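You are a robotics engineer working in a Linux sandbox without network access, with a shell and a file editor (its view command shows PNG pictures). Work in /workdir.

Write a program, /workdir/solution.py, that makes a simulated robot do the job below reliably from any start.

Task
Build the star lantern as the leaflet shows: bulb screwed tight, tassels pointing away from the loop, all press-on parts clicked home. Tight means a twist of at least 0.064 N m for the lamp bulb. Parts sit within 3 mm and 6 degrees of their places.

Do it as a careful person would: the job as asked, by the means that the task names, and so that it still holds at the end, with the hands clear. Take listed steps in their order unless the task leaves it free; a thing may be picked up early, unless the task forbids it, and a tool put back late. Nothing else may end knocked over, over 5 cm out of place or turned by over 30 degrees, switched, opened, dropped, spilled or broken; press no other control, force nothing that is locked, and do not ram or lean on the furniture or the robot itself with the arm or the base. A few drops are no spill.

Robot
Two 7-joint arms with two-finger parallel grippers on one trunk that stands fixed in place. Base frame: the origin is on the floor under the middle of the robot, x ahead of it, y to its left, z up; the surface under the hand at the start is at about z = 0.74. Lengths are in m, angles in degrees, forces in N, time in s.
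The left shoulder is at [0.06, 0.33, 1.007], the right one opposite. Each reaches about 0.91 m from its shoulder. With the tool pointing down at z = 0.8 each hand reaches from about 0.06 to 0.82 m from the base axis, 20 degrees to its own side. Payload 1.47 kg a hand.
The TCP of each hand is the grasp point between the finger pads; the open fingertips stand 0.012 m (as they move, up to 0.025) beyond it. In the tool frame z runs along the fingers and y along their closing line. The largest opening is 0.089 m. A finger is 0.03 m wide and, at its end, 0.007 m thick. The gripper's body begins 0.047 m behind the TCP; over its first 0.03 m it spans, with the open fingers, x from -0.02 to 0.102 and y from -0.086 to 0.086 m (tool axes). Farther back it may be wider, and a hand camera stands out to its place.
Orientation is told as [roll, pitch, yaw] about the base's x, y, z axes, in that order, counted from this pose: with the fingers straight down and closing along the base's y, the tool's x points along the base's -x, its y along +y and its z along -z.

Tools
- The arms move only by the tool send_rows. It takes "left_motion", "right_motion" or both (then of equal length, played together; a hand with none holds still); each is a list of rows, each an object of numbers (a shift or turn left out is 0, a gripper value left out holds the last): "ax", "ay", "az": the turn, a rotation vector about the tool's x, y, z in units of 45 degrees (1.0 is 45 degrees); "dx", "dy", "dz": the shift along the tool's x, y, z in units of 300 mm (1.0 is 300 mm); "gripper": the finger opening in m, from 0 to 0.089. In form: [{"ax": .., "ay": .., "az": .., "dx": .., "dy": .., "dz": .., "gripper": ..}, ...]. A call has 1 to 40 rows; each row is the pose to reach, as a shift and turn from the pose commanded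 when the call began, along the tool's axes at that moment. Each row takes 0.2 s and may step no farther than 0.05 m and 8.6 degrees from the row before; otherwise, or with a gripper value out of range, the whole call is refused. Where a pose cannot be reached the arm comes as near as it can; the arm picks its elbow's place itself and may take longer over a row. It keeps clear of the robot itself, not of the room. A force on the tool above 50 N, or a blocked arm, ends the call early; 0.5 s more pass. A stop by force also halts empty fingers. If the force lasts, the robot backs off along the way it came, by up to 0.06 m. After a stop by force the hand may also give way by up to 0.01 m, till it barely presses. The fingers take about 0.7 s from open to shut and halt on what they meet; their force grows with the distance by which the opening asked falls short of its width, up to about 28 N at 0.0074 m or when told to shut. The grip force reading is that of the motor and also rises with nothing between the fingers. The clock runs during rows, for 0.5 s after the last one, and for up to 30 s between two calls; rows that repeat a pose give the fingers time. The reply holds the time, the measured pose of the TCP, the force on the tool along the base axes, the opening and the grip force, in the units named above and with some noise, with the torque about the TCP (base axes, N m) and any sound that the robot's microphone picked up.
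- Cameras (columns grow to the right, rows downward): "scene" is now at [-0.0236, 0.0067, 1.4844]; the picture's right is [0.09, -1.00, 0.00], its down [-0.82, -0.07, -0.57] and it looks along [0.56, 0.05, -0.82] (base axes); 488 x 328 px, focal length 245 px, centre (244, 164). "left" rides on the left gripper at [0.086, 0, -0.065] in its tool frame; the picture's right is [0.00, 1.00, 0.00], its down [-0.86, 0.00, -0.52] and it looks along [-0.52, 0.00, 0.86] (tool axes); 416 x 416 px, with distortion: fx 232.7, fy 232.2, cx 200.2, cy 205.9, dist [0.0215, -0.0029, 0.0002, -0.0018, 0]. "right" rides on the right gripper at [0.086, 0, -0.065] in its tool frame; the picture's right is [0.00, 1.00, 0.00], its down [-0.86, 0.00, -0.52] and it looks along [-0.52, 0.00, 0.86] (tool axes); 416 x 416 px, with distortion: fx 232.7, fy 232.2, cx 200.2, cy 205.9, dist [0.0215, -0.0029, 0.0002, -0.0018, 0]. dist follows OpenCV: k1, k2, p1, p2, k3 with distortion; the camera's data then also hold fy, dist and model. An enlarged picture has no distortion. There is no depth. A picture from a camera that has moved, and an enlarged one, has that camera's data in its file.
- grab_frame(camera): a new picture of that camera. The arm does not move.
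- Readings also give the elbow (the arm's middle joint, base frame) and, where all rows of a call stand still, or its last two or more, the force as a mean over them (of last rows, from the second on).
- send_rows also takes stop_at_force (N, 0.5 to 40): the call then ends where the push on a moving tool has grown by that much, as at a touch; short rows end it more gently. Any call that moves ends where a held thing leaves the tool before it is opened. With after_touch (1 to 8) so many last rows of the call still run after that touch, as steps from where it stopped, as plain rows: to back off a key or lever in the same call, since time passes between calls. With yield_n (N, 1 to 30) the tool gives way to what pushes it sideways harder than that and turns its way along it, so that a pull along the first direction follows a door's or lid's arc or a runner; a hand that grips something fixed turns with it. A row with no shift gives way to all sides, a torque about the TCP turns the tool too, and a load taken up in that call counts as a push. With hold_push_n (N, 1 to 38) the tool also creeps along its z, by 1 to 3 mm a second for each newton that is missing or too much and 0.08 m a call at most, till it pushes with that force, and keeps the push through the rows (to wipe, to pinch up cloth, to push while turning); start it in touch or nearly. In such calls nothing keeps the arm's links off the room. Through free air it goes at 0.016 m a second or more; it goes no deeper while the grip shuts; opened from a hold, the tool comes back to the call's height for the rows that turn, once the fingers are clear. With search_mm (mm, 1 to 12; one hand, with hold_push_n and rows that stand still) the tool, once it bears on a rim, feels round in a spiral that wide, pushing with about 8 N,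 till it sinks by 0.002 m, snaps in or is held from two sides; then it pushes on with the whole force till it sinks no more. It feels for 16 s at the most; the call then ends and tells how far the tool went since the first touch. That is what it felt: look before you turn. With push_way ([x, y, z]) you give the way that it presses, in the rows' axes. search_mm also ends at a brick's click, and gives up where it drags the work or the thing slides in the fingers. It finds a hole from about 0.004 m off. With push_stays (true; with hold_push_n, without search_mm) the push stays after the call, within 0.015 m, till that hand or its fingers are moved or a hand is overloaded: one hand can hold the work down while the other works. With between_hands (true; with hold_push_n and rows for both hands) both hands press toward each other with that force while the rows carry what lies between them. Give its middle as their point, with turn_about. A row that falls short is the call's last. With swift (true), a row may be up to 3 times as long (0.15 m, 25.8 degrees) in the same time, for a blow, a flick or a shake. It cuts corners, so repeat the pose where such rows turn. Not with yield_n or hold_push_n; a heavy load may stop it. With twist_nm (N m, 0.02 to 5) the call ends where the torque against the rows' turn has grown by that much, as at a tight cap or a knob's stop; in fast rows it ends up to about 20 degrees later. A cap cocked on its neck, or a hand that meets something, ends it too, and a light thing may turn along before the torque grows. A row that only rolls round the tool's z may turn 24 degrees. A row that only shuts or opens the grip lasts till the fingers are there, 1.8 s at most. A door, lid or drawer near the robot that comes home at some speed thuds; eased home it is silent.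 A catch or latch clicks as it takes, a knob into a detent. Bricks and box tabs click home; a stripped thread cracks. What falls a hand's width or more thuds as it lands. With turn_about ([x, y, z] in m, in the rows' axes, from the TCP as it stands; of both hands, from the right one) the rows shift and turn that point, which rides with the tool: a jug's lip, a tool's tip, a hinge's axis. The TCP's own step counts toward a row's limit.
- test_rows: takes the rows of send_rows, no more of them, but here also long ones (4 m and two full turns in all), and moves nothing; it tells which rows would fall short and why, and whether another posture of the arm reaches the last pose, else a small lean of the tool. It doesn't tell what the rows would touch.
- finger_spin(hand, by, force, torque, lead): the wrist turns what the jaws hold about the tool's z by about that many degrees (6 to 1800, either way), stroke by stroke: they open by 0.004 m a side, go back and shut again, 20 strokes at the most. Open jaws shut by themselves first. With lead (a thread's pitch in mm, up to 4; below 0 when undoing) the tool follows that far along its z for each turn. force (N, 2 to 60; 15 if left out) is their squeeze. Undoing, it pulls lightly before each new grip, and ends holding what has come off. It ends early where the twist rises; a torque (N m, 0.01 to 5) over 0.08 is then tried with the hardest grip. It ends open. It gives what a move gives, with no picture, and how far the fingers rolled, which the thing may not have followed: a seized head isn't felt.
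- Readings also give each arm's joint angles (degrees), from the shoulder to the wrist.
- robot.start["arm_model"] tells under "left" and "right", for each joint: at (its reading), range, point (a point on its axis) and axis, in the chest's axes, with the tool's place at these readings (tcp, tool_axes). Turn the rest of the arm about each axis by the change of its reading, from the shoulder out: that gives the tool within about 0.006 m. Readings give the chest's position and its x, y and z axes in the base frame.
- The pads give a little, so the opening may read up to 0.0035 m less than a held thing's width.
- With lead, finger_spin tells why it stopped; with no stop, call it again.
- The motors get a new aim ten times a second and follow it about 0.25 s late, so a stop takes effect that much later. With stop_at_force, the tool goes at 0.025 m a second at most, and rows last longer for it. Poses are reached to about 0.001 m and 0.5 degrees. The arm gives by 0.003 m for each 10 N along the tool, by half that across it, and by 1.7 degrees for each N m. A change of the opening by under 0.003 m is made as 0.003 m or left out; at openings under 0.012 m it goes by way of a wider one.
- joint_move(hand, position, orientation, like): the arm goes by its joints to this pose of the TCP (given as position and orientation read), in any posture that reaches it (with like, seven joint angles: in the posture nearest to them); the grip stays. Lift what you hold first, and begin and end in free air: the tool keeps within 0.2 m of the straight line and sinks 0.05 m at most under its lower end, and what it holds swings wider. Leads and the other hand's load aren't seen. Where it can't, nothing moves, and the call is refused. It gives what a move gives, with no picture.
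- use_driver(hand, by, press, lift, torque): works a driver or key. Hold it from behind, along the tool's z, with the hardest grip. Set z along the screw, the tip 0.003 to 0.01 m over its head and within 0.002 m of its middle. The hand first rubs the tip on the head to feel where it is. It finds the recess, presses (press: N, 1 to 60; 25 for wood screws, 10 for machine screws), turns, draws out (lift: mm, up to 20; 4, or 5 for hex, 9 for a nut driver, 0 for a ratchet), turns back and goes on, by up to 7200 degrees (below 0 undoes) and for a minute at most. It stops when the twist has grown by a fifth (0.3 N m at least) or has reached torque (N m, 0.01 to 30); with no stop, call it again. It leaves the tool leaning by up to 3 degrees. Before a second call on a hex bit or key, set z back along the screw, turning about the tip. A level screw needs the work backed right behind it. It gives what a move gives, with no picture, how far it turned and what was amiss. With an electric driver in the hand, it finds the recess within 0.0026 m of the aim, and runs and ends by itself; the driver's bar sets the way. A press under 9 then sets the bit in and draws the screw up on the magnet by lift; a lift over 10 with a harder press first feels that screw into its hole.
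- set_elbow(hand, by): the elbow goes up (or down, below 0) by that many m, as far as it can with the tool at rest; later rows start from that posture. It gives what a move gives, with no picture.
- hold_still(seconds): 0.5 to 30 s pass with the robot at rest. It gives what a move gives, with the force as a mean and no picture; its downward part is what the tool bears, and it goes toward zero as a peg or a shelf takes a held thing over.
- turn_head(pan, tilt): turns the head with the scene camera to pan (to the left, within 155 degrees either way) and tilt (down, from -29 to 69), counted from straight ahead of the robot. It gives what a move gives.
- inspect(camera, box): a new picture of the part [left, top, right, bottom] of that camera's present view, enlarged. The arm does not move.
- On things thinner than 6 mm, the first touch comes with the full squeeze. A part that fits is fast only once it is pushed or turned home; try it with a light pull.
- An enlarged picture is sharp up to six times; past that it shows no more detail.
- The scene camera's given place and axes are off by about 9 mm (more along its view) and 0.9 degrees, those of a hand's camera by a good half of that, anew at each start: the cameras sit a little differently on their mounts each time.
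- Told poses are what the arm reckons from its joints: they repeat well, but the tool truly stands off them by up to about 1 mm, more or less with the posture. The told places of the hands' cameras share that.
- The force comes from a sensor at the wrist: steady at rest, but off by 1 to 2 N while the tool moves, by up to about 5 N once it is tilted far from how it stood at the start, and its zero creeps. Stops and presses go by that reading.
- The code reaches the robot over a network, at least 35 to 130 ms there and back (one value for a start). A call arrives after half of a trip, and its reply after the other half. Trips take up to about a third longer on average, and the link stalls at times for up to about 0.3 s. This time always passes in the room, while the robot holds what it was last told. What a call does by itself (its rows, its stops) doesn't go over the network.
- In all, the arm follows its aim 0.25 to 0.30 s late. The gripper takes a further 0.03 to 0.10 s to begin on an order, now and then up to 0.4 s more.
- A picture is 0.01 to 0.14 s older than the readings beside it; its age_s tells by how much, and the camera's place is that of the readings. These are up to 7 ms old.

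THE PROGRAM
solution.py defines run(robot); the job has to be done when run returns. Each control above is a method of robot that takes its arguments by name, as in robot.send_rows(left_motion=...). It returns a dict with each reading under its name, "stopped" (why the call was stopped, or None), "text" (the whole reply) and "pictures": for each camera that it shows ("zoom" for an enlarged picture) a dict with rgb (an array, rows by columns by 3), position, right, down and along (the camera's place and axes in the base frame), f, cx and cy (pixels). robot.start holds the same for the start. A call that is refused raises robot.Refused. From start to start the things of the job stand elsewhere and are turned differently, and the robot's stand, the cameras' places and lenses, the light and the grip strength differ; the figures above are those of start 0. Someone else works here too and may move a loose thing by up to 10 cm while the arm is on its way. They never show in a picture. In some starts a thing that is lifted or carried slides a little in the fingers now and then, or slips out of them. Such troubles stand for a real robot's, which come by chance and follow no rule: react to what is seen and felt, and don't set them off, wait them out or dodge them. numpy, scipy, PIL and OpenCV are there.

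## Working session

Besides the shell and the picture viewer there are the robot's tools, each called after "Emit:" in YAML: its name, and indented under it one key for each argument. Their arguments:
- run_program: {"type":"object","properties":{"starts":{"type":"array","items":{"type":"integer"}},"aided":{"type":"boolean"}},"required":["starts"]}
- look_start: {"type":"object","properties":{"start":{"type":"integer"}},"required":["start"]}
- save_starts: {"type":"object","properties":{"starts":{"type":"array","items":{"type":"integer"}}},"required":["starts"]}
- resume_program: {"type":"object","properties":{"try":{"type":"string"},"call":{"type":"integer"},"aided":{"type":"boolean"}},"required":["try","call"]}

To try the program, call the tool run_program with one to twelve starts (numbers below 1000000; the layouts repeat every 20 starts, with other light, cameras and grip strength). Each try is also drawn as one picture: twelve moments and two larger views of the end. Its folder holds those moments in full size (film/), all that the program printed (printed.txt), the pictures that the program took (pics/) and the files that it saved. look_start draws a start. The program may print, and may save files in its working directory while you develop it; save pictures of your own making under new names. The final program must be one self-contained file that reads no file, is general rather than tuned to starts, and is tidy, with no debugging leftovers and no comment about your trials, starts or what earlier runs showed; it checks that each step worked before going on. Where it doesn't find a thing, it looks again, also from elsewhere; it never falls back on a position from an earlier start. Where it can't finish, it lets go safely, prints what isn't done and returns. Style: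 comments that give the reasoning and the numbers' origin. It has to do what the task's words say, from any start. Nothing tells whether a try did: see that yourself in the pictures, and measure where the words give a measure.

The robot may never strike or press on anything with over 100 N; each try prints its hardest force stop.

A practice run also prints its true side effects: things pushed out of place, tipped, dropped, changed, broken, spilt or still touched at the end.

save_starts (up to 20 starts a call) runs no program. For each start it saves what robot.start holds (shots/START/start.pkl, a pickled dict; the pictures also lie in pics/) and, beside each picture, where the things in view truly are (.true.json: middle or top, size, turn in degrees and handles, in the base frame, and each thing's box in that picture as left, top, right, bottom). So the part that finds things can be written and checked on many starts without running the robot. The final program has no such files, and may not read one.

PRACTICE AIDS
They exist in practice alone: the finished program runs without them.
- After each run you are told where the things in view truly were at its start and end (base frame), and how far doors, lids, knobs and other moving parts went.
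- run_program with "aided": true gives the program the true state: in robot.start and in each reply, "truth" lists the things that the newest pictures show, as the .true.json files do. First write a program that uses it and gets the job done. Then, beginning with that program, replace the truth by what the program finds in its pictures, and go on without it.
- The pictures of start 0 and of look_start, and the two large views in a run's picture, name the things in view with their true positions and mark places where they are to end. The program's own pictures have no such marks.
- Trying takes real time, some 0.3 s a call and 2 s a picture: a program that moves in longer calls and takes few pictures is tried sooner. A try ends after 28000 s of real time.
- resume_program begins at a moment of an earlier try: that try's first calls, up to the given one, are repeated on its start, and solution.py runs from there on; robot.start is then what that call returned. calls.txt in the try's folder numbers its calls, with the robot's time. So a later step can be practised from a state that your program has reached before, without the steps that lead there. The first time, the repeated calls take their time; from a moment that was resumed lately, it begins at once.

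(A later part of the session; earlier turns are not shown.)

View /workdir/pics/m.png

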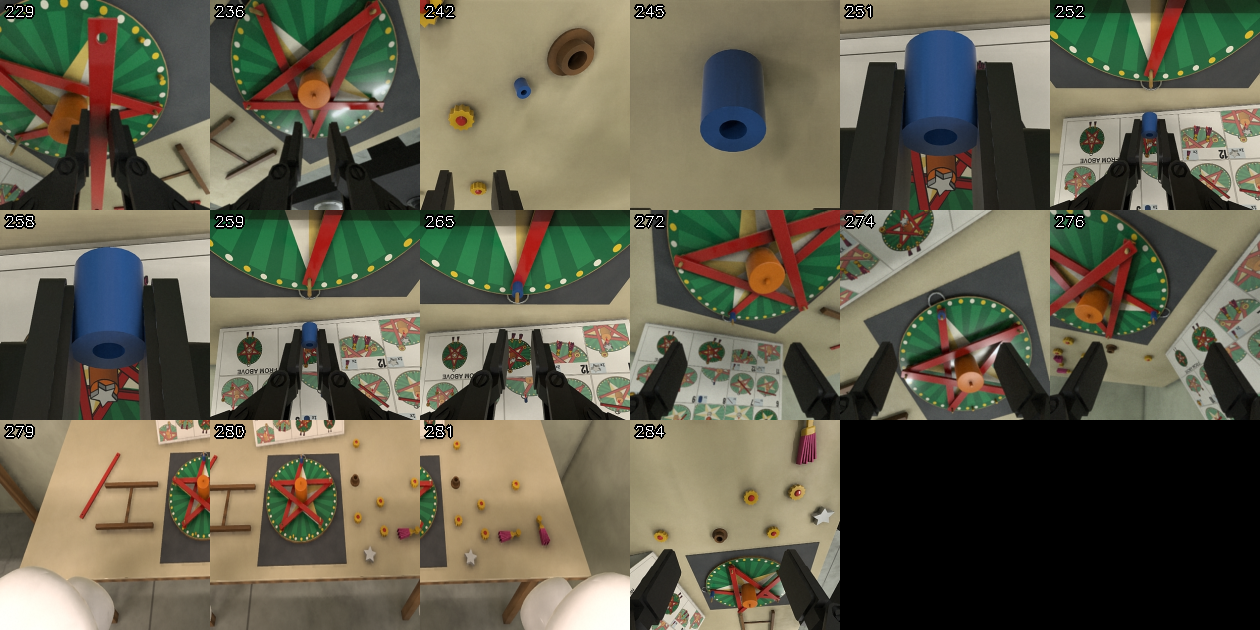

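```bash
cd /workdir && sed -n 936,1370p solution.py
```

```text
# ---------------------------------------------------------------------------------------------
# What is where

@dataclass(eq=False)
class Thing:
    part: Part
    pose: np.ndarray

    @property
    def cloud(self):
        return apply(self.pose, self.part.shape.cloud)

    @property
    def middle(self):
        return apply(self.pose, self.part.shape.middle)


def right_way_up(views, part, T):
    """T, or T upside down: a rosette or the star has much the same outline both ways, but its hole is dark."""
    def hole_seen(T):
        spots = apply(T, [polar(r, a) * MM for r in (0.7, 1.5, 5) for a in range(0, 360, 30)])
        darkness = []
        for view in views:
            if apply(inv(T), view.eye)[2] < -0.4 * norm(view.eye - T[:3, 3]) and view.sees(spots).all():
                colours = view.sample(view.project(spots)[None])
                dome = coloured(colours, ('red',)).mean()  # a rosette's top
                darkness.append(1 - np.percentile(colours[0, :24, 0], 20) / np.median(colours[0, 24:, 0]) - dome)
        return max(darkness, default=0.12)

    if part.reversible:
        return T if T[2, 2] > -0.1 else part.flipped(T)
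    return max(T, part.flipped(T), key=hole_seen) if part in (ROSETTE, STAR) else T


def locate(views, part, guesses, reach=4 * MM):
    """The best fit of a loose part from the guesses: its pose and score."""
    if part is not SLAT:
        return likeliest(fit(views, part.shape, T, (3, 3, 1.5, 1.5, 1.5, 6), reach=reach) for T in guesses)
    # A slat may lie aslant or on its edge; where a view cannot tell, it is more likely to lie flat.
    middle, best = pose(SLAT.shape.middle), (guesses[0], 0)
    for roll, T in itertools.product((0, 90, 45, -45), guesses):
        known = np.degrees(np.arctan2(T[2, 1], T[2, 2]))
        roll = known if abs(known) > 10 else roll
        T = T @ middle @ turn(X, roll - known) @ inv(middle)
        result = settle(views, SLAT.shape, T, (4, 4, 4, 6 if roll % 90 else 0.1, 2, 0.9), 0.82)
        best = max(best, result, key=lambda result: result[1] + 0.04 * (result[0][2, 2] > 0.99))
        if best[1] > 0.7 or abs(known) > 10:
            break
    return right_way_up(views, SLAT, best[0]), best[1]


def turned_like(T, near):
    """Of the five poses in which the lantern's print looks as at T, the one that is turned least from near."""
    return min((T @ turn(Z, 72 * k) for k in range(5)), key=lambda U: apart(U, near)[1])


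def reconcile(sightings, height):
    """The camera's mount and the lantern's pose that suit all (view, pose) sightings, with its face at that height."""
    def lantern(x):
        return pose(x[6:9]) @ turn(Z, x[9])

    def misses(x):
        rows = [apply(view.told @ nudge(x[:6]), points) - apply(lantern(x), marks)
                for (view, _), points in zip(sightings, seen)]
        return np.r_[np.ravel(rows), [x[8] - height] * 4] / MM

    if len(sightings) < 3:
        raise Trouble('the lantern was not seen from enough sides')
    # Each view tells the lantern's turn by itself; the one that most of them agree on holds.
    _, first = min(sightings, key=lambda a: sum(apart(a[1], b[1])[1] for b in sightings))
    marks = PRINT.star[::2]
    seen = [apply(inv(view.place) @ turned_like(T, first), marks) for view, T in sightings]
    x = np.r_[np.zeros(6), first[:3, 3], heading(first[:, 0])]
    for loss in ('soft_l1', 'cauchy'):  # the second pass disregards a view that went wrong
        x = least_squares(misses, x, loss=loss, x_scale='jac').x
    return nudge(x[:6]), lantern(x)


class Table:
    """The lantern, the loose parts and whatever else stands in the way."""

    def __init__(self, arms):
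        self.height, self.lantern, self.leaflet = TABLE, None, None
        self.fitted, self.loose, self.clutter = [], [], np.empty((0, 3))
        self.first = None      # the lantern's pose as the hands first measured it
        self.doubtful = False  # whether it has to be searched for anew
        self.laid_out = []     # the parts as they lay at first: places where a part may be put down
        # Each arm stands on a column of about 0.07 m radius under its shoulder.
        self.walls = np.array([arm.shoulder + polar(0.075, a, z) for arm in arms
                               for a in range(0, 360, 10) for z in np.arange(-0.27, 0.08, 0.015)])

    def assembly(self):
        return [(FITTINGS, self.lantern)] + [(step.part.shape, self.lantern @ step.seat) for step in self.fitted]

    def obstacles(self, without=None):
        clouds = [self.walls, self.clutter] + [thing.cloud for thing in self.loose if thing is not without]
        if self.lantern is not None:
            clouds += [apply(T, shape.cloud) for shape, T in self.assembly() + [(BACK, self.lantern)]]
        return np.vstack(clouds)

    def clearance(self, T, gap, points, held=None):
        """The room round a hand at T. What lies below the fingertips is left to the caller."""
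        hand = fingers(round(gap / MM))
        local = apply(inv(T), points)
        beside = (points[:, 2] > apply(T, hand.corners)[:, 2].min()) & (norm(local, axis=1) < 0.14)
        room = min(hand.distance(local[beside]),
                   BULK.distance(local[norm(local + 0.15 * Z, axis=1) < 0.25]) - 5 * MM,
                   apply(T, BULK.corners)[:, 2].min() - self.height - MAT - 5 * MM)
        if held:
            part, G = held
            room = min(room, part.shape.distance(apply(inv(G), local[norm(local, axis=1) < 0.25])))
        return room

    # ----- the lantern

    def track_lantern(self, view, guess=None, play=(2, 2, 1, 0.2, 0.2, 1)):
        """The lantern's pose in a view that shows it within a few millimetres of the guess, or None."""
        def fitted(U):
            view.blockers = others + [(shape, U @ inv(self.lantern) @ T) for shape, T in self.assembly()]
            return fit([view], PRINT, U, play, reach=2 * max(play[:2]) * MM)

        others = view.blockers
        T, found = fitted(self.lantern if guess is None else guess)
        # It may have turned, as when the bulb gets tight, so that each dot passes for a neighbour.
        rivals = [fitted(T @ turn(Z, angle)) for angle in range(-36, 36, 9) if angle]
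        T, found = likeliest([(T, found)] + [rival for rival in rivals if rival[1] > found + 0.06])
        view.blockers = others
        return T if found > 0.55 else None

    def find_lantern(self, view, play, levels=(0,)):
        """The lantern's pose wherever the view shows it, or None. It may seem to lie higher by any of the levels."""
        T, score = likeliest(search_lantern(view, (0.15, -0.45), (0.9, 0.45), self.height + FACE + z) for z in levels)
        if score < 0.2:
            return None
        if self.lantern is None:
            self.lantern = T
        T = self.track_lantern(view, T, play)
        if T is None:
            return None
        # The print repeats every 72 degrees; the posts, collars, pegs and slats don't. Once its turn has been
        # measured, it takes clear evidence to believe in a wholly different one.
        models = [(FITTINGS, np.eye(4))] + [(SLAT.shape, step.seat) for step in self.fitted if step.part is SLAT]
        return max((T @ turn(Z, 72 * k) for k in range(5)),
                   key=lambda U: sum(fit([view], shape, U @ seat, [0.01] * 6, reach=0)[1] for shape, seat in models)
                   + 0.12 * (self.first is not None and apart(U, self.lantern)[1] < 36))

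    def balance(self, view):
        """Takes the camera's colour cast from the white halves of the printed star's points."""
        spots = apply(self.lantern, PRINT.whites)
        colours = view.sample(view.project(spots[view.sees(spots)])[None])[0]
        view.camera.white = view.camera.white * np.median(colours, axis=0)

    def on_lantern(self, points, margin=0.0):
        return norm((points - self.lantern[:3, 3])[..., :2], axis=-1) < DISC + margin

    def room(self, lantern, shapes, points):
        """How far (shape, pose) pairs on the lantern stay from what stands on the table, seen from above."""
        flat = apply(inv(lantern), points[points[:, 2] < self.height + 0.04]) * [1, 1, 0] - 3 * MM * Z
        return min(shape.distance(apply(inv(T), flat)) for shape, T in shapes)

    def in_the_way(self, thing, step):
        return (self.on_lantern(thing.middle)
                or self.room(self.lantern, [(step.part.shape, step.seat)], thing.cloud) < 10 * MM)

    def roomier(self):
        """A move of the lantern that takes the tassels' tails clear of all that is fixed, or None if they are.

        They hang low beyond the rim. The move leaves the lantern as near as may be to where it stood at first.
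        """
        def moved(x, y, angle):
            return pose([x * MM, y * MM, 0]) @ self.lantern @ turn(Z, angle)

        fixed = np.vstack([self.walls, self.clutter])
        fixed = fixed[self.on_lantern(fixed, 0.15)]
        tails = [(TASSEL.shape, step.seat) for step in STEPS if step.part is TASSEL]
        if self.room(self.lantern, tails, fixed) > 4 * MM:
            return None
        around = np.vstack([fixed] + [thing.cloud for thing in self.loose if not self.on_lantern(thing.middle)])
        body = [(BACK, np.eye(4))] + [(TASSEL.shape, step.seat) for step in self.fitted if step.part is TASSEL]
        needed = min(self.room(self.lantern, body, around), 5 * MM) - MM
        moves = np.mgrid[-50:51:10, -50:51:10, -45:46:3].reshape(3, -1).T
        for move in sorted(moves, key=lambda move: np.dot(apart(moved(*move), self.first), (1 / MM, 1))):
            if self.room(moved(*move), tails, fixed) > 10 * MM and all(
                    self.room(moved(*move * share), body, around) > needed for share in np.linspace(0.2, 1, 5)):
                return moved(*move) @ inv(self.lantern)
        return None

    # ----- the rest

    def find_leaflet(self, view):
        """Marks the leaflet as a wall that rises from the first white behind the lantern."""
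        centre = self.lantern[:3, 3]
        grid = level_grid(centre + [DISC + 0.025, -0.4, 0], centre + [0.42, 0.4, 0], self.height, 4 * MM)
        white = cv2.morphologyEx((view.chart(('white',), grid) > 0).astype(np.uint8), cv2.MORPH_CLOSE, np.ones((9, 9)))
        count, labels, stats, _ = cv2.connectedComponentsWithStats(white)
        if count > 1:
            sheet = labels == stats[1:, 4].argmax() + 1
            columns = np.flatnonzero(sheet.any(0))
            foot = grid[sheet.argmax(0)[columns], columns]
        else:
            foot = grid[0]
        wall = np.array([spot + [0.1 * z, 0, z] for spot in foot[::3] for z in np.arange(0, 0.3, 0.012)])
        self.walls = np.vstack([self.walls, wall])
        self.leaflet = np.vstack([foot + [x, y, 0] for x in (-0.008, 0.3) for y in (-0.008, 0.008)])

    def unexplained(self, view, grid):
        """Where a grid shows neither the lantern, the leaflet nor a part that is known already."""
        free = ~self.on_lantern(grid) & ~covered(view, [self.leaflet], grid)
        for shape, T in self.assembly() + [(thing.part.shape, thing.pose) for thing in self.loose]:
            free &= ~covered(view, shape.placed(T), grid)
        return free

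    def find_clutter(self, view, low, high):
        """Maps a rectangle anew. The slats' rails and the bulb's cup are brown, as is the lantern's edge."""
        grid = level_grid(low, high, self.height + 10 * MM, 2 * MM)
        brown = (view.chart(('brown',), grid) > 0) & self.unexplained(view, grid)
        brown &= ~covered(view, BACK.placed(self.lantern), grid, 3)
        brown = cv2.morphologyEx(brown.astype(np.uint8), cv2.MORPH_OPEN, np.ones((3, 3)))
        outside = ((self.clutter[:, :2] < low[:2]) | (self.clutter[:, :2] > high[:2])).any(1)
        self.clutter = np.vstack([self.clutter[outside], grid[::2, ::2][brown[::2, ::2] > 0] + 2 * MM * Z])

    def known(self, part):
        return [thing for thing in self.loose if thing.part is part]

    def missing(self, part):
        """How many parts of a kind are still needed, but not known to lie anywhere."""
        return sum(step.part is part for step in STEPS if step not in self.fitted) - len(self.known(part))

    def gather(self, *areas):
        """Searches for the missing parts. Each area is a view, and two corners of a rectangle."""
        for part in PARTS:
            if self.missing(part) <= 0:
                continue
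            floor = self.height + (RAILS if part is SLAT else MAT / 2)
            fits = [locate([view], part, guesses) for view, low, high in areas
                    for guesses in search_part(view, part, low, high, floor, functools.partial(self.unexplained, view))]
            for T, score in sorted(fits, key=lambda result: -result[1]):
                thing = Thing(part, T)
                twice = any(part.shape.distance(apply(inv(other.pose), thing.middle[None])) < 6 * MM
                            for other in self.known(part))
                if score > 0.5 and self.missing(part) > 0 and not twice:
                    self.loose.append(thing)

    def identify(self, view, thing):
        """Searches for a known part anew: from afar, one end of it may have been taken for the other."""
        part, reach = thing.part, norm(np.ptp(thing.cloud, axis=0)) / 2 + 5 * MM
        self.loose.remove(thing)
        found = search_part(view, part, thing.middle - reach, thing.middle + reach, thing.cloud[:, 2].min(),
                            functools.partial(self.unexplained, view))
        self.loose.append(thing)
        guesses = [T for guesses in found for T in guesses if norm(apply(T, part.shape.middle) - thing.middle) < 0.025]
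        T = right_way_up([view], part, locate([view], part, [thing.pose] + guesses)[0])
        thing.pose = part.nearest(T, thing.pose)

    def review(self, view, low, high):
        """Checks that the parts in a rectangle still lie as they did, and searches for those that don't."""
        for thing in list(self.loose):
            cloud = thing.cloud
            inside = ((cloud[:, :2] > low[:2]) & (cloud[:, :2] < high[:2])).all(1)
            if np.mean(inside & view.sees(cloud)) > 0.6:
                thing.pose, score = locate([view], thing.part, [thing.pose], 6 * MM)
                if score < 0.5:
                    self.loose.remove(thing)
        self.gather((view, low, high))

    def evidence(self, view, part):
        """For each pixel: 1 where a part that is not known yet shows, -1 where none does, 0 where one can't tell."""
        known = [Thing(step.part, self.lantern @ step.seat) for step in self.fitted] + self.loose
        alike, others = [self.leaflet] + FITTINGS.placed(self.lantern), []
        for thing in known:
            group = alike if set(thing.part.colours) & set(part.colours) else others
            group.extend(thing.part.shape.placed(thing.pose))
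        printed = view.mask([apply(self.lantern, patch) for patch in PRINT.patches(part.colours)])
        mistakable = view.mask(alike) | printed & ~binary_erosion(view.mask(others), iterations=3, border_value=1)
        hidden = view.mask(others + [piece for shape, T in view.blockers for piece in shape.placed(T)])
        image = view.raw / view.camera.white
        found = coloured(image, part.colours)
        if 'white' in part.colours:  # among the slats it lies in the shade, but nothing else is grey there
            found |= coloured(image, ('grey',)) & view.mask([apply(self.lantern, PRINT.dots)])
        found = np.uint8(found & ~mistakable)
        _, labels, stats, _ = cv2.connectedComponentsWithStats(cv2.morphologyEx(found, cv2.MORPH_OPEN, np.ones((3, 3))))
        # Specks tell nothing, nor do patches far too large for the part, such as a pale floor or glare.
        largest = 1.5 * norm(np.ptp(part.shape.corners, axis=0)) * view.focal / (view.eye[2] - self.height)
        fitting = (stats[:, 2:4].max(1) < largest)[labels] & (labels > 0)
        return np.pad(np.where(fitting, 1, (found | mistakable | hidden) - 1.0)[1:-1, 1:-1], 1)

    def find_fallen(self, part, views, spot, reach, seat=None, hints=()):
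        """Searches several views round a spot for a part that may lie anyhow, or in its seat.

        Returns the likeliest thing and its score.
        """
        def fitted(T, method, *arguments):
            showing = [view for view in views if view.sees(apply(T, shape.cloud)).mean() > 0.4]
            if len(showing) < 2:
                return T, 0
            T, score = method(showing, shape, T, *arguments)
            inner = apply(T, shape.middle + 0.85 * (shape.cloud - shape.middle))
            colour = sum(view.chart(part.colours, inner[None]).mean() for view in showing) / len(showing)
            least = -0.5 if 'white' in part.colours else 0  # shaded faces don't pass for white
            return T, score * (colour > least and inner[:, 2].min() > self.height - 3 * MM)

        shape = part.shape
        low, high = np.r_[spot[:2] - reach, self.height - MM], np.r_[spot[:2] + reach, self.height + 0.09]
        guesses = search_space(views, [self.evidence(view, part) for view in views], shape, low, high) if views else []
        if part is BULB:  # only its globe is white, which leaves open where the screw points
            guesses = [pose(apply(T, 30 * MM * Z)) @ turn(Z, angle) @ turn(Y, 90) @ pose(-30 * MM * Z)
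                       for T in guesses[:2] for angle in range(0, 360, 20)]
        else:
            guesses += [U for T in guesses[:2] for U in part.levelled(T)]
        fits = [fitted(T, fit, (3, 3, 3, 8, 8, 8), np.eye(3), 4 * MM) for T in [*guesses, *hints]]
        fits.sort(key=lambda result: -result[1])
        fits = [fitted(T, settle, (3, 3, 3, 6, 6, 6), 0.7) for T, score in fits[:2]
                if score > max(0.2, fits[0][1] - 0.1)]
        if seat is not None:
            fits += [fitted(T, fit, (0.5, 0.5, 2, 1, 1, 3)) for T in part.variants(seat, (0, 4 * MM))]
        T, score = likeliest(fits)
        return Thing(part, right_way_up(views, part, T)), score

    def in_place(self, step, T):
        """Whether a part at T is on its posts, peg or socket, with nothing left to do but press or screw it."""
        seat = self.lantern @ step.seat
        ends = np.array([[-0.119, 0, 0], [0.119, 0, 0]]) if step.part is SLAT else np.zeros((1, 3))
        off = step.part.nearest(inv(seat) @ T, np.eye(4))
        shifts = apply(off, ends) - ends
        highest = 3 * MM if step.part in (SLAT, BEAD) else step.entry - 2 * MM
        return bool(norm(shifts[:, :2], axis=1).max() < 2.5 * MM
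                    and -3 * MM < shifts[:, 2].min() and shifts[:, 2].max() < highest
                    and off[2, 2] > np.cos(np.radians(10)) and abs(heading(off[:, 0])) < 4.5)


# ---------------------------------------------------------------------------------------------
# The job

@dataclass
class Plan:
    cost: float
    arm: Arm = None
    thing: Thing = None
    grip: np.ndarray = None     # the tool's pose in the part's axes
    width: float = None         # the part's, between the pads
    direct: bool = None         # whether it can go straight to its place, or has to be turned over first
    lookout: np.ndarray = None  # from where the hand first looks at it
    joints: np.ndarray = None


def grown(points, margin):
    return np.vstack([points + margin * side * axis for axis in (X, Y, Z) for side in (1, -1)])


def awkwardness(T):
    """The cost of a tool's lean. Over 60 degrees its body would lie on the table; sideways, a finger soon does."""
    return (tilt(T) / 25) ** 2 + 4 * T[2, 1] ** 2 if tilt(T) < 60 and abs(T[2, 1]) < 0.75 else np.inf


def attitudes(part, grip):
    """The ways to lay a part on the level 0 with that grip, the best first: each a cost and a pose. Upright is best."""
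    ways = []
    for axis, angle in part.lays:
        T = part.lying(min((turn(axis, angle) @ spin for spin in part.turns()), key=lambda T: awkwardness(T @ grip)), 0)
        cost = min(abs(angle), 180 - abs(angle) * part.reversible) / 8 + awkwardness(T @ grip)
        if cost < np.inf and apply(T @ grip, BULK.corners)[:, 2].min() > 12 * MM:
            ways.append((cost, T))
    return sorted(ways, key=lambda way: way[0])


def deepest(frame, width, floors):
    """How far to the side of a hold the pads reach farthest over it, and how far that is.

    Each floor is a pose of the part, and the height above which the fingertips have to stay then.
    """
    xs, depths = np.linspace(-10, 10, 9) * MM, 12 * MM
    for T, floor in floors:
        x, y, z, height = (T @ frame)[2]
        lowest = height + x * xs - abs(x) * PAD - abs(y) * ((width + OPENING) / 2 + 8 * MM)
        depths = np.minimum(depths, (lowest - floor) / -z)
    best = np.argmax(depths - 0.2 * np.abs(xs))
    return xs[best], depths[best]


def grips(thing):
    """The grips with which a thing can go straight to its place: each a cost, the tool in its axes, and a width."""
    part, heights, options = thing.part, thing.cloud[:, 2], []
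    floor = heights.min() + min(0.12 * np.ptp(heights), 2 * MM)
    likes = part.turns() + [part.flipped(spin) for spin in part.turns() if part.reversible]
    for hold, lean, like in itertools.product(part.holds, range(-72, 73, 8), likes):
        frame = hold.frame @ turn(Y, lean) @ DOWN
        T = thing.pose @ like @ frame
        if awkwardness(T) < np.inf and abs(T[2, 1]) < 0.4:
            x, depth = deepest(frame, hold.width, [(thing.pose @ like, floor), (np.eye(4), part.bare)])
            if depth > -1.5 * MM:
                cost = hold.cost + (lean / 40) ** 2 + awkwardness(T) + max(0, 1.5 - depth / MM)
                options.append((cost, like @ frame @ pose([x, 0, depth - fingertip(hold.width)]), hold.width))
    return options


def squeezed(points, x, tip):
    """How pads round x that reach to tip meet points in tool axes: the cost, and the two sides' y; or None."""
    def between(margin):
        return points[(np.abs(points[:, 0] - x) < PAD + margin) & (points[:, 2] < tip + margin)]

    inner = between(-2 * MM)
    if len(inner) < 4:
        return None
    low, high = inner[:, 1].min(), inner[:, 1].max()
    if not 4 * MM < high - low < 0.089 - 6 * MM or np.ptp(between(3 * MM)[:, 1]) > high - low + 1.5 * MM:
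        return None  # too wide, or a wedge that would squirt out
    a, b = (inner[np.abs(inner[:, 1] - side) < 0.7 * MM, ::2] for side in (low, high))
    skew = norm(np.maximum(a.min(0) - b.max(0), b.min(0) - a.max(0)).clip(0)) / (high - low)
    return (8 * skew, low, high) if skew < 0.4 else None


def pinches(thing):
    """Like grips, but of any kind: these only serve to lay a thing down in the open, and more upright."""
    part, options = thing.part, []
    points = apply(thing.pose, np.vstack([part.shape.cloud, part.shape.corners])) - thing.middle
    yaws = np.r_[heading(thing.pose[:, 0]) + np.arange(0, 360, 18), heading(thing.pose[:, 2]) + np.arange(0, 360, 90)]
    xs, rises = np.array([0, 10, -10, 20, -20, 35, -35, 60, -60]) * MM, np.array([1.5, 5, 9]) * MM
    for yaw, lean in itertools.product(yaws, range(-55, 56, 11)):
        R = turn(Z, yaw) @ turn(Y, lean) @ DOWN
        local, found = points @ R[:3, :3], []
        for x, rise in itertools.product(xs, rises):
            tip = min(12 * MM, (R[2, 0] * x - abs(R[2, 0]) * PAD - points[:, 2].min() - rise) / -R[2, 2])
            if pinch := squeezed(local, x, tip):
                cost, low, high = pinch
                T = pose(thing.middle) @ R @ pose([x, (low + high) / 2, tip - fingertip(high - low)])
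                found.append((cost + 30 * abs(x) + 200 * rise + awkwardness(R), inv(thing.pose) @ T, high - low))
        for more, _ in attitudes(part, found[0][1])[:1] if found else ():
            options += [(cost + more + 5, grip, width) for cost, grip, width in found]  # 5 for the detour
    return options


class Job:
    def __init__(self, robot):
        self.link = Link(robot)
        self.arms = self.left, self.right = Arm(self.link, 'left'), Arm(self.link, 'right')
```

```bash
cd /workdir && sed -n 1556,2060p solution.py
```

```text
    def survey(self):
        """Searches the table with the head's camera."""
        for arm in self.arms:
            self.park(arm)
        areas = [(self.scene_view(low, high), low, high) for low, high in
                 (((0.2, 0.05), (0.88, 0.7)), ((0.2, -0.33), (0.88, 0.33)), ((0.2, -0.7), (0.88, -0.05)))]
        self.table.gather(*areas)
        return areas

    def views_round(self, spot, reach):
        """Pictures from three sides, by a hand's camera, of what lies within reach of a spot."""
        table, views = self.table, []
        spot = np.r_[spot[:2], table.height + 0.02]
        arm = min(self.arms, key=lambda arm: norm(arm.shoulder - spot))
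        self.use(arm)
        arm.set_gap(0.089)
        for side in heading(spot - arm.shoulder) + np.array([70, 180, 290]):
            try:
                self.face(arm, spot, [side], (0, 15, -15, 30, -30), views)
            except Trouble:
                continue
            view = arm.look(grown(spot, reach))
            T = table.track_lantern(view) if table.on_lantern(spot, 0.03) else None
            if T is not None:  # the lantern ties the views together better than the joints do
                view.told = table.lantern @ inv(T) @ view.told
            view.blockers += table.assembly()
            views.append(view)
        return views

    def hunt(self, step, spot):
        """Searches round a spot for the step's part, and looks closer at what seems to be it."""
        table, part = self.table, step.part
        seat, views = table.lantern @ step.seat, self.views_round(spot, 0.2)
        seat = seat if norm(spot - seat[:3, 3]) < 0.12 else None
        thing, score = table.find_fallen(part, views, spot, 0.18, seat)
        if 0.3 < score < 0.8:
            reach = norm(np.ptp(thing.cloud, axis=0)) / 2 + 0.03
            closer = self.views_round(thing.middle, reach)
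            better = table.find_fallen(part, closer, thing.middle, reach, seat, [thing.pose])
            if better[1] > 0.5 or score < 0.65:
                thing, score = better
        if score > 0.5:
            table.loose.append(thing)
        table.gather(*((view, spot - 0.15, spot + 0.15) for view in views))

    def find(self, step):
        """Searches until the stock of the step's part is known: along its trail, with the head, then everywhere."""
        table, tried = self.table, []
        start = self.trail[-1] if self.trail else np.array([0.4, 0.5 if step.part is SLAT else -0.3, 0])
        sweep = sorted((np.array([x, y, 0]) for x in (0.34, 0.52, 0.7) for y in np.arange(-0.5, 0.6, 0.2)),
                       key=lambda spot: norm((spot - start)[:2]))
        for spot in self.trail[-1:] + [None] + self.trail[::-1] + sweep:
            if len(table.known(step.part)) >= self.stock:
                return
            if spot is None:
                self.survey()
            elif all(norm((spot - other)[:2]) > 0.08 for other in tried):
                tried.append(spot)
                self.hunt(step, spot)
        self.stock = 1
        if not table.known(step.part):
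            raise Missing(f'no {step.part.name} was found')

    def see_lantern(self, view):
        """The lantern slides at a light push, so it is measured anew each time."""
        table = self.table
        T = table.track_lantern(view)
        if T is None:
            T = table.find_lantern(view, (3, 3, 1, 0.2, 0.2, 2))
        if T is None:
            table.doubtful = True
            raise Trouble('the lantern is not where it was')
        table.lantern = T

    # ----- planning a grip

    def room_cost(self, T, gap, points, held=None):
        room = self.table.clearance(T, gap, points, held)
        return 4 * max(0, 1 - room / (10 * MM)) ** 2 if room > 0 else np.inf

    def hover(self, T, step):
        """The pose above T at which the part is carried: its underside 22 mm higher than the shade's peg."""
        return raised(T, 85 * MM - step.seat[2, 3])

    def seatings(self, step, grip, width, points):
        """The options for putting a part in its place with that grip."""
        poses = [self.table.lantern @ step.seat @ spin @ grip for spin in step.part.turns()]
        return [(self.room_cost(raised(T, max(0, -step.part.bare)), width + RELEASE, points), [self.hover(T, step), T])
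                for T in poses]

    def plan(self, arm, thing, options, step):
        """The best of the grips for this arm. With a step, it has to reach the part's place as well."""
        part, points = thing.part, self.table.obstacles(without=thing)
        best, placings = Plan(np.inf), {}
        for cost, grip, width in sorted(options, key=lambda option: option[0]):
            if cost >= best.cost:
                break
            T = thing.pose @ grip
            cost += self.room_cost(T, width + OPENING, points)
            cost += 2 * sum(np.less(apart(T, U), (0.02, 20)).all() for U in self.tried)
            if cost >= best.cost or BULK.distance(apply(inv(grip), part.shape.cloud)) < 5 * MM:
                continue
            aside = T[:3, 1] * [1, 1, 0] * np.sign(T[:3, 1] @ (arm.shoulder - T[:3, 3]))
            lookout = pose(0.11 * Z + 0.05 * aside) @ T
            cost, _, joints = self.choose(arm, [(cost + self.room_cost(lookout, 0.089, points), [lookout, T])])
            if step and cost < best.cost:
                upright = inv(part.nearest(inv(grip), DOWN))
                alike = upright.round(2).tobytes()
                if alike not in placings:
                    placings[alike] = self.choose(arm, self.seatings(step, upright, width, points), joints)[0]
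                cost += placings[alike]
            if cost < best.cost:
                best = Plan(cost, arm, thing, grip, width, bool(step), lookout, joints)
        return best

    def best_plan(self, step):
        table, best = self.table, Plan(np.inf)
        # One that is in the way goes first; else level ones do, and of those the nearest.
        things = [thing for thing in table.known(step.part) if table.in_the_way(thing, step)] or table.known(step.part)
        things.sort(key=lambda thing: norm(thing.middle - table.lantern[:3, 3]) - thing.pose[2, 2])
        for ways, goal in ((grips, step), (pinches, None)):
            for thing in things:
                options = ways(thing)
                for arm in sorted(self.arms, key=lambda arm: norm(arm.shoulder - thing.middle)):
                    best = min(best, self.plan(arm, thing, options, goal), key=lambda plan: plan.cost)
                    if best.cost < 7:
                        return best
        if best.cost < np.inf:
            return best
        self.lose_track(things[0])
        raise Trouble(f'no way to take a {step.part.name}')

    # ----- taking

    def lose_track(self, thing):
        """Strikes a thing off the list, so that it is searched for anew unless it gets fitted."""
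        self.stock, self.trail = len(self.table.known(thing.part)), [thing.middle]
        self.table.loose.remove(thing)

    def holds_good(self, plan, before):
        """Whether a plan still suits its thing, which was thought to lie at before."""
        table, thing = self.table, plan.thing
        distance, angle = apart(before, thing.pose)
        room = table.clearance(thing.pose @ plan.grip, plan.width + OPENING, table.obstacles(without=thing))
        return thing in table.loose and distance < 0.02 and angle < 15 and room > -MM

    def approach(self, step):
        """Brings a hand close over a part for the step, looking twice on the way down. Returns the plan."""
        table, part = self.table, step.part
        for _ in range(5):
            self.free_hands()
            self.find(step)
            plan = self.best_plan(step)
            arm, thing = plan.arm, plan.thing
            self.tried.append(thing.pose @ plan.grip)
            self.use(arm)
            arm.set_gap(plan.width + OPENING)
            self.travel(arm, plan.lookout, plan.joints)
            before, near = thing.pose, thing.middle
            self.stock, self.trail = len(table.known(part)), [near]
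            reach = np.array([0.15, 0.15, 0]) if part is SLAT else np.array([0.1, 0.1, 0])
            wide = arm.look(np.array([near + reach * [x, y, 0] for x in (-1, 1) for y in (-1, 1)]))
            wide.blockers += table.assembly()
            table.review(wide, near - 1.4 * reach, near + 1.4 * reach)
            if thing in table.loose and part is not SLAT:
                table.identify(wide, thing)
            if not self.holds_good(plan, before):
                continue
            T = thing.pose @ plan.grip
            arm.slide(raised(T, 0.1))
            arm.slide(raised(T, thing.cloud[:, 2].max() + 0.02 - arm.lowest(T)))
            close = arm.look(grown(thing.cloud, 8 * MM))
            close.blockers += table.assembly()
            views = [view for view in (wide, close) if view.sees(thing.cloud).mean() > 0.3]
            thing.pose, score = locate(views, part, part.variants(thing.pose), 2 * MM) if views else (thing.pose, 1)
            if score < 0.45:
                table.loose.remove(thing)
            elif self.holds_good(plan, before):
                return plan
        raise Trouble(f'the {part.name} does not lie as it seemed')

    def take(self, step):
        plan = self.approach(step)
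        arm, thing, part = plan.arm, plan.thing, step.part
        self.lose_track(thing)
        T = thing.pose @ plan.grip
        arm.slide(raised(T, thing.cloud[:, 2].max() + 5 * MM - arm.lowest(T)))
        if not arm.lower(T):
            if (arm.pose - T)[2, 3] > 3 * MM:
                raise Trouble(f'the fingers met something beside the {part.name}')
            arm.slide(raised(T, (arm.pose - T)[2, 3] + MM))  # they were on the table
        arm.set_gap(0)
        if abs(arm.gap - plan.width + 1.5 * MM) > 3.5 * MM:
            arm.set_gap(plan.width + OPENING)
            raise Trouble(f'the fingers missed the {part.name}')
        grip = inv(arm.pose) @ thing.pose
        grip[1, 3] = inv(plan.grip)[1, 3]  # the pads draw the part to the middle between them
        grip = part.nearest(grip, DOWN)
        arm.held, arm.trail, self.origin = (part, grip), self.trail, arm.pose
        arm.slide(raised(arm.aim, 0.07))
        if not plan.direct:
            raise Trouble(f'the {part.name} has to be laid down anew first')
        self.tried = []
        return arm

    def spots(self, part):
        """Where a part may be put down, each with a cost: where one lay at first, or before the lantern."""
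        def beyond(arm, point):  # up to 0.6 m from its shoulder an arm can lean its hand every way
            return max(0, norm((point - arm.shoulder)[:2]) - 0.6)

        table, points = self.table, self.table.obstacles()
        seat = (table.lantern @ STEPS[len(table.fitted)].seat)[:3, 3]
        front = min(table.first[0, 3] - DISC, *(thing.middle[0] for thing in table.laid_out))  # the table reaches this
        spots = [(0, np.r_[thing.middle[:2], thing.cloud[:, 2].min()], heading(thing.pose[:, 0]))
                 for thing in table.laid_out if (thing.part is SLAT) == (part is SLAT)]
        if part is not SLAT:  # here one hand can pass it to the other
            ahead = [table.lantern[:3, 3] + polar(0.21, angle, MAT - FACE) for angle in range(105, 256, 15)]
            spots += [(2, spot, 0) for spot in ahead if spot[0] > front]
        for cost, spot, facing in spots:
            cost += 0.05 / (norm(points - spot, axis=1).min() + MM)
            cost += 40 * max(0, front + 0.1 - spot[0])  # a round part may roll
            cost += 40 * min(beyond(arm, spot) + beyond(arm, seat) for arm in self.arms)
            cost += 2 * sum(norm(T[:2, 3] - spot[:2]) < 0.05 for T in self.tried) * (part is not SLAT)
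            yield cost, pose(spot) @ turn(Z, facing)

    def lay_down(self, arm):
        """Puts the held part down as upright as the grip allows, where there is room."""
        (part, grip), points = arm.held, self.table.obstacles()
        options = [(50, [raised(self.origin, 0.07), self.origin])]
        yaws = range(0, 360, 180 if part is SLAT else 45)  # a slat has to lie across its rails
        lays = attitudes(part, inv(grip))
        for (cost, spot), (more, attitude), yaw in itertools.product(self.spots(part), lays, yaws):
            T = spot @ turn(Z, yaw) @ attitude @ inv(grip)
            cost += more + self.room_cost(raised(T, 4 * MM), arm.gap + RELEASE, points, arm.held)
            options.append((cost, [raised(T, 0.07), T]))
        _, poses, joints = self.choose(arm, options)
        if poses is None:
            raise Trouble(f'no way to put the {part.name} down')
        self.travel(arm, poses[0], joints)
        arm.slide(raised(poses[1], 0.025))
        arm.lower(raised(poses[1], -4 * MM), 3)
        arm.let_go()
        arm.slide(arm.aim @ pose(-0.03 * Z), 8 * MM)  # going straight up, a finger under the part would tip it back

    def free_hands(self):
        """Gets both hands empty, and clear of all that is on the table."""
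        for arm in self.arms:
            arm.rise(self.table.height + 0.09)
            if arm.held:
                self.lay_down(arm)
                arm.rise(self.table.height + 0.09)

    # ----- fitting

    def measure_held(self, arm):
        """Finds how the part sits in the fingers: it may have slid or turned between the pads."""
        part, grip = arm.held
        expected = arm.pose @ grip
        view = arm.look(grown(apply(expected, part.shape.cloud), 10 * MM))
        T, score = settle([view], part.shape, expected, (3,) * 6, 0.85 if part is SLAT else 0.7)
        T, score = likeliest([(T, score)] + [settle([view], part.shape, U, (3,) * 6, 0) for U in part.variants(T)])
        if score < 0.45:
            raise Trouble(f'the {part.name} is not seen in the fingers')
        # One view tells depth poorly, so the known height in the fingers counts unless the edges disagree.
        steady, steady_score = fit([view], part.shape, expected, (1.5, 1.5, 0.7, 1.5, 0.7, 2),
                                   arm.pose[:3, :3], 1.5 * MM, start=T)
        arm.held = part, inv(arm.pose) @ (steady if steady_score > score - 0.04 else T)
        return view

    def take_aim(self, arm, step):
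        """Brings the held part over its place. Returns the tool's pose that seats it."""
        part = step.part
        for _ in range(4):
            view = self.measure_held(arm)
            grip = arm.held[1]
            if part is not SLAT:
                view = arm.look()
            view.blockers = view.blockers + [(part.shape, arm.pose @ grip)]
            self.see_lantern(view)
            T = part.nearest(self.table.lantern @ step.seat, arm.pose @ grip) @ inv(grip)
            distance, angle = apart(self.hover(T, step), arm.aim)
            if distance < 0.015 and angle < 6:  # from farther off the errors would not drop out
                return T
            self.go_over(arm, step)
        raise Trouble(f'the {part.name} does not stay over its place')

    def go_over(self, arm, step):
        _, poses, joints = self.choose(arm, self.seatings(step, inv(arm.held[1]), arm.gap, self.table.obstacles()))
        if poses is None:
            raise Trouble(f'no way to the place of the {step.name}')
        self.travel(arm, poses[0], joints)

    def insert(self, arm, step):
        """Lowers the held part over its posts, peg or socket. Returns the force on the tool in free air.

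        After a miss it is measured anew. If it lands on the rim again, a part with one hole feels for
        it, which may drag the lantern a little. A slat, which has two, is tried a little to each side.
        """
        def entered():
            return self.link.snaps > snaps or (arm.pose - T)[2, 3] < enough

        snaps, enough = self.link.snaps, min(step.entry - 2.5 * MM, max(9 * MM, 4 * MM - step.part.bare))
        offsets = ((0, 0), (0, 0), (1, 0), (-1, 0), (0, 1), (0, -1), (2, 0), (-2, 0))
        for misses, (x, y) in enumerate(offsets if step.part is SLAT else offsets[:5]):
            self.go_over(arm, step)
            T = self.take_aim(arm, step)
            across = T[:3, 1] * [1, 1, 0]
            T = pose((x * np.cross(across, Z) + y * across) * MM) @ T
            arm.slide(raised(T, step.entry + 4 * MM))
            idle = arm.force
            arm.lower(raised(T, -2 * MM))
            if misses and not entered() and step.part is not SLAT and (arm.pose - T)[2, 3] < step.entry + 3 * MM:
                arm.feel_for_hole()
            if entered():
                return idle
            arm.slide(self.hover(T, step))
        raise Trouble(f'the {step.name} does not go on')

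    def straighten(self, arm, step):
        """Turns the held part on its peg if it has slid in the fingers. Once it is home it no longer turns."""
        with contextlib.suppress(Trouble):  # unseen here, it is still checked once it has been let go
            self.measure_held(arm)
        T = arm.pose @ arm.held[1]
        error = heading(step.part.nearest(inv(self.table.lantern @ step.seat) @ T, np.eye(4))[:, 0])
        if abs(error) > 2.5:
            arm.slide(pose(T[:3, 3]) @ turn(Z, -error) @ pose(-T[:3, 3]) @ arm.aim)

    def place(self, arm, step):
        snaps = self.link.snaps
        try:
            idle = self.insert(arm, step)
            if step.part.crown and self.link.snaps == snaps:
                if step.part.period:
                    self.straighten(arm, step)
                arm.bear_down(16, idle)  # more would push it through the fingers
        except Trouble:
            if self.link.snaps == snaps:  # after a snap, lifting the part would lift the lantern
                raise
        arm.let_go()
        arm.slide(self.hover(arm.aim, step))

    def check(self, arm, step):
        """Makes sure that the part is on its posts, peg or socket. Returns its pose."""
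        table, part, seat = self.table, step.part, self.table.lantern @ step.seat
        if part is SLAT:  # along its length it looks much the same with an end on top of a post
            self.face(arm, seat[:3, 3], heading(seat[:, 0]) + np.array([90, 270]), (0, -15, 10))
        view = arm.look()
        self.see_lantern(view)
        seat = table.lantern @ step.seat
        view.blockers += table.assembly()
        if part is SLAT:
            ends = [likeliest(fit([view], SLAT_END, T, (0.5, 0.5, 1, 0.2, 0.2, 0.2), reach=1.5 * MM)
                              for T in part.variants(seat @ spin, np.arange(0, 0.04, 3 * MM))) for spin in part.turns()]
            T = raised(seat, max((end - seat)[2, 3] for end, _ in ends))
            score = min(score for _, score in ends) + 0.1  # one side of that shape is no edge of the slat
        else:
            T, score = likeliest(fit([view], part.shape, T, (0.4, 0.4, 2, 1, 1, 3))
                                 for T in part.variants(seat, (0, 4 * MM)))
        if score < 0.5 or not table.in_place(step, T):
            raise Trouble(f'the {step.name} is not seen in its place')
        return T

    def press(self, step, thing):
        """Presses a part home with the fingertips. The task names up to 35 N for that."""
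        (height, gap), snaps = step.part.crown, self.link.snaps
        crown, points = apply(self.table.lantern @ step.seat, height * Z), self.table.obstacles(without=thing)
        options = []
        for yaw, lean in itertools.product(range(0, 360, 30), (0, 10, -10, 20, -20, 30, -30)):
            R = turn(Z, yaw) @ turn(Y, lean) @ DOWN
            T = pose(crown - apply(R, [-np.sign(lean) * PAD, 0, fingertip(gap)])) @ R
            cost = abs(lean) / 8 + self.room_cost(raised(T, 2 * MM), gap, points)
            options.append((cost, [raised(T, 0.04), raised(T, -0.015), T]))
        arm, (_, _, T) = self.go_handiest(options, gap)
        idle = arm.force
        arm.slide(raised(T, 0.014))
        arm.lower(raised(T, -3 * MM))
        arm.bear_down(42, idle)
        arm.slide(self.hover(T, step))
        if self.link.snaps == snaps:
            raise Trouble(f'the {step.name} did not snap home')

    def drag(self, move):
        """Moves the lantern by its top slat, whose flat sides cannot turn between the pads."""
        table, before, points = self.table, self.table.lantern, self.table.obstacles()
        top = Thing(SLAT, before @ [step for step in STEPS if step.part is SLAT][-1].seat)
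        gap, options = SLAT.holds[0].width + OPENING, []
        for cost, grip, _ in grips(top):
            T = raised(top.pose @ grip, MM)
            options.append((cost + self.room_cost(T, gap, points), [raised(T, 0.06), T, move @ T]))
        arm, (_, T, _) = self.go_handiest(options, gap)
        self.see_lantern(arm.look())
        T = table.lantern @ inv(before) @ T
        arm.slide(raised(T, 0.025))
        if not arm.lower(T):
            raise Trouble('the fingers met something beside the top slat')
        try:
            arm.set_gap(0)
            start = arm.pose
            arm.lower(move @ arm.aim, 12)  # it slides at about 2 N
            table.lantern = arm.pose @ inv(start) @ table.lantern
        finally:
            arm.set_gap(gap)
        arm.slide(raised(arm.aim, 0.06))
        self.see_lantern(arm.look())

    def make_room(self):
        """Turns or slides the lantern if a tassel would come to lie on the rails or the cup."""
        for arm in self.arms:
            self.park(arm)
        low, high = self.table.lantern[:3, 3] - 0.26, self.table.lantern[:3, 3] + 0.26
        self.table.find_clutter(self.scene_view(low, high), low, high)
        for _ in range(3):
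            if (move := self.table.roomier()) is not None:
                self.drag(move)

    def screw(self, step):
        """Takes the standing bulb from above and turns it until the twist rises."""
        def grip(axes):  # the pads cover the globe's straight part when the fingertips are 29 mm above the seat
            return pose(apply(self.table.lantern @ step.seat, (29 * MM + fingertip(width)) * Z), axes[:3, :3])

        width = BULB.holds[0].width
        poses = [grip(turn(Z, yaw) @ DOWN) for yaw in range(0, 360, 30)]
        arm, _ = self.go_handiest([(0, [raised(T, 0.05), T]) for T in poses], width + 16 * MM)
        self.see_lantern(arm.look())
        T = grip(arm.aim)
        arm.slide(raised(T, 0.03))
        if not arm.lower(T):
            raise Trouble('the fingers met the bulb')
        for _ in range(5):
            # The task asks for 0.064 N m; at about 0.13 N m the lantern would turn on its mat. The pitch is 2.5 mm.
            arm.read(self.link.call('finger_spin', hand=arm.name, by=360, force=20, torque=0.075, lead=2.5))
            arm.aim = arm.pose
            if 'twist' in (arm.stopped or ''):
                break
        else:
            raise Trouble('the bulb does not get tight')
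        arm.set_gap(width + 12 * MM)
        arm.slide(raised(arm.aim, 0.06))
        if apart(self.check(arm, step), self.table.lantern @ step.seat)[0] > 2.5 * MM:
            raise Trouble('the bulb got tight before it was down')

    def seated(self, step, snapped):
        """The step's part if it is on its posts, peg or socket already, else None."""
        for thing in self.table.known(step.part):
            if self.table.in_place(step, thing.pose):
                return thing
            if snapped and apart(thing.pose, self.table.lantern @ step.seat)[0] < 6 * MM:
                self.askew.append(step)  # it has to stay so: a pull would lift the whole lantern
                return thing
        return None

    def fit_part(self, step, snaps):
        """One attempt at a step, from whatever state the last one left; snaps is their count before the first."""
        table = self.table
        self.free_hands()
        if table.doubtful:
            self.spot_lantern()
            table.doubtful = False
        self.find(step)
        thing = self.seated(step, self.link.snaps > snaps)
        if thing is None:
            if step.part is TASSEL:
                self.make_room()
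            arm = self.take(step)
            self.place(arm, step)
            thing = Thing(step.part, self.check(arm, step))
            table.loose.append(thing)
        try:
            if step.part is BULB:
                self.screw(step)
            elif step.part.crown and self.link.snaps == snaps:
                self.press(step, thing)
        finally:
            self.lose_track(thing)
        table.fitted.append(step)
        self.stock, self.trail = 1, []

    def withdraw(self):
        self.free_hands()
        for arm in self.arms:
            self.park(arm)


def persist(name, tries, action, *arguments):
    """Repeats an action until it has gone well. Returns whether it has."""
    while tries > 0:
        try:
            action(*arguments)
            return True
        except (Trouble, ValueError, cv2.error) as trouble:  # the last two: a picture that no fit can make sense of
            print(f'{name}: {trouble}')
            tries -= 5 if isinstance(trouble, Missing) else 1  # searching the same table again seldom helps
    return False


def run(robot):
    job = Job(robot)
    if persist('looking about', 3, job.prepare):
        for step in STEPS:
            if not persist(step.name, 15, job.fit_part, step, job.link.snaps):
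                break
    persist('withdrawing', 3, job.withdraw)
    undone = [step.name for step in STEPS if step not in job.table.fitted or step in job.askew]
    print('Not done: ' + ', '.join(undone) if undone else 'The lantern is built.')
```

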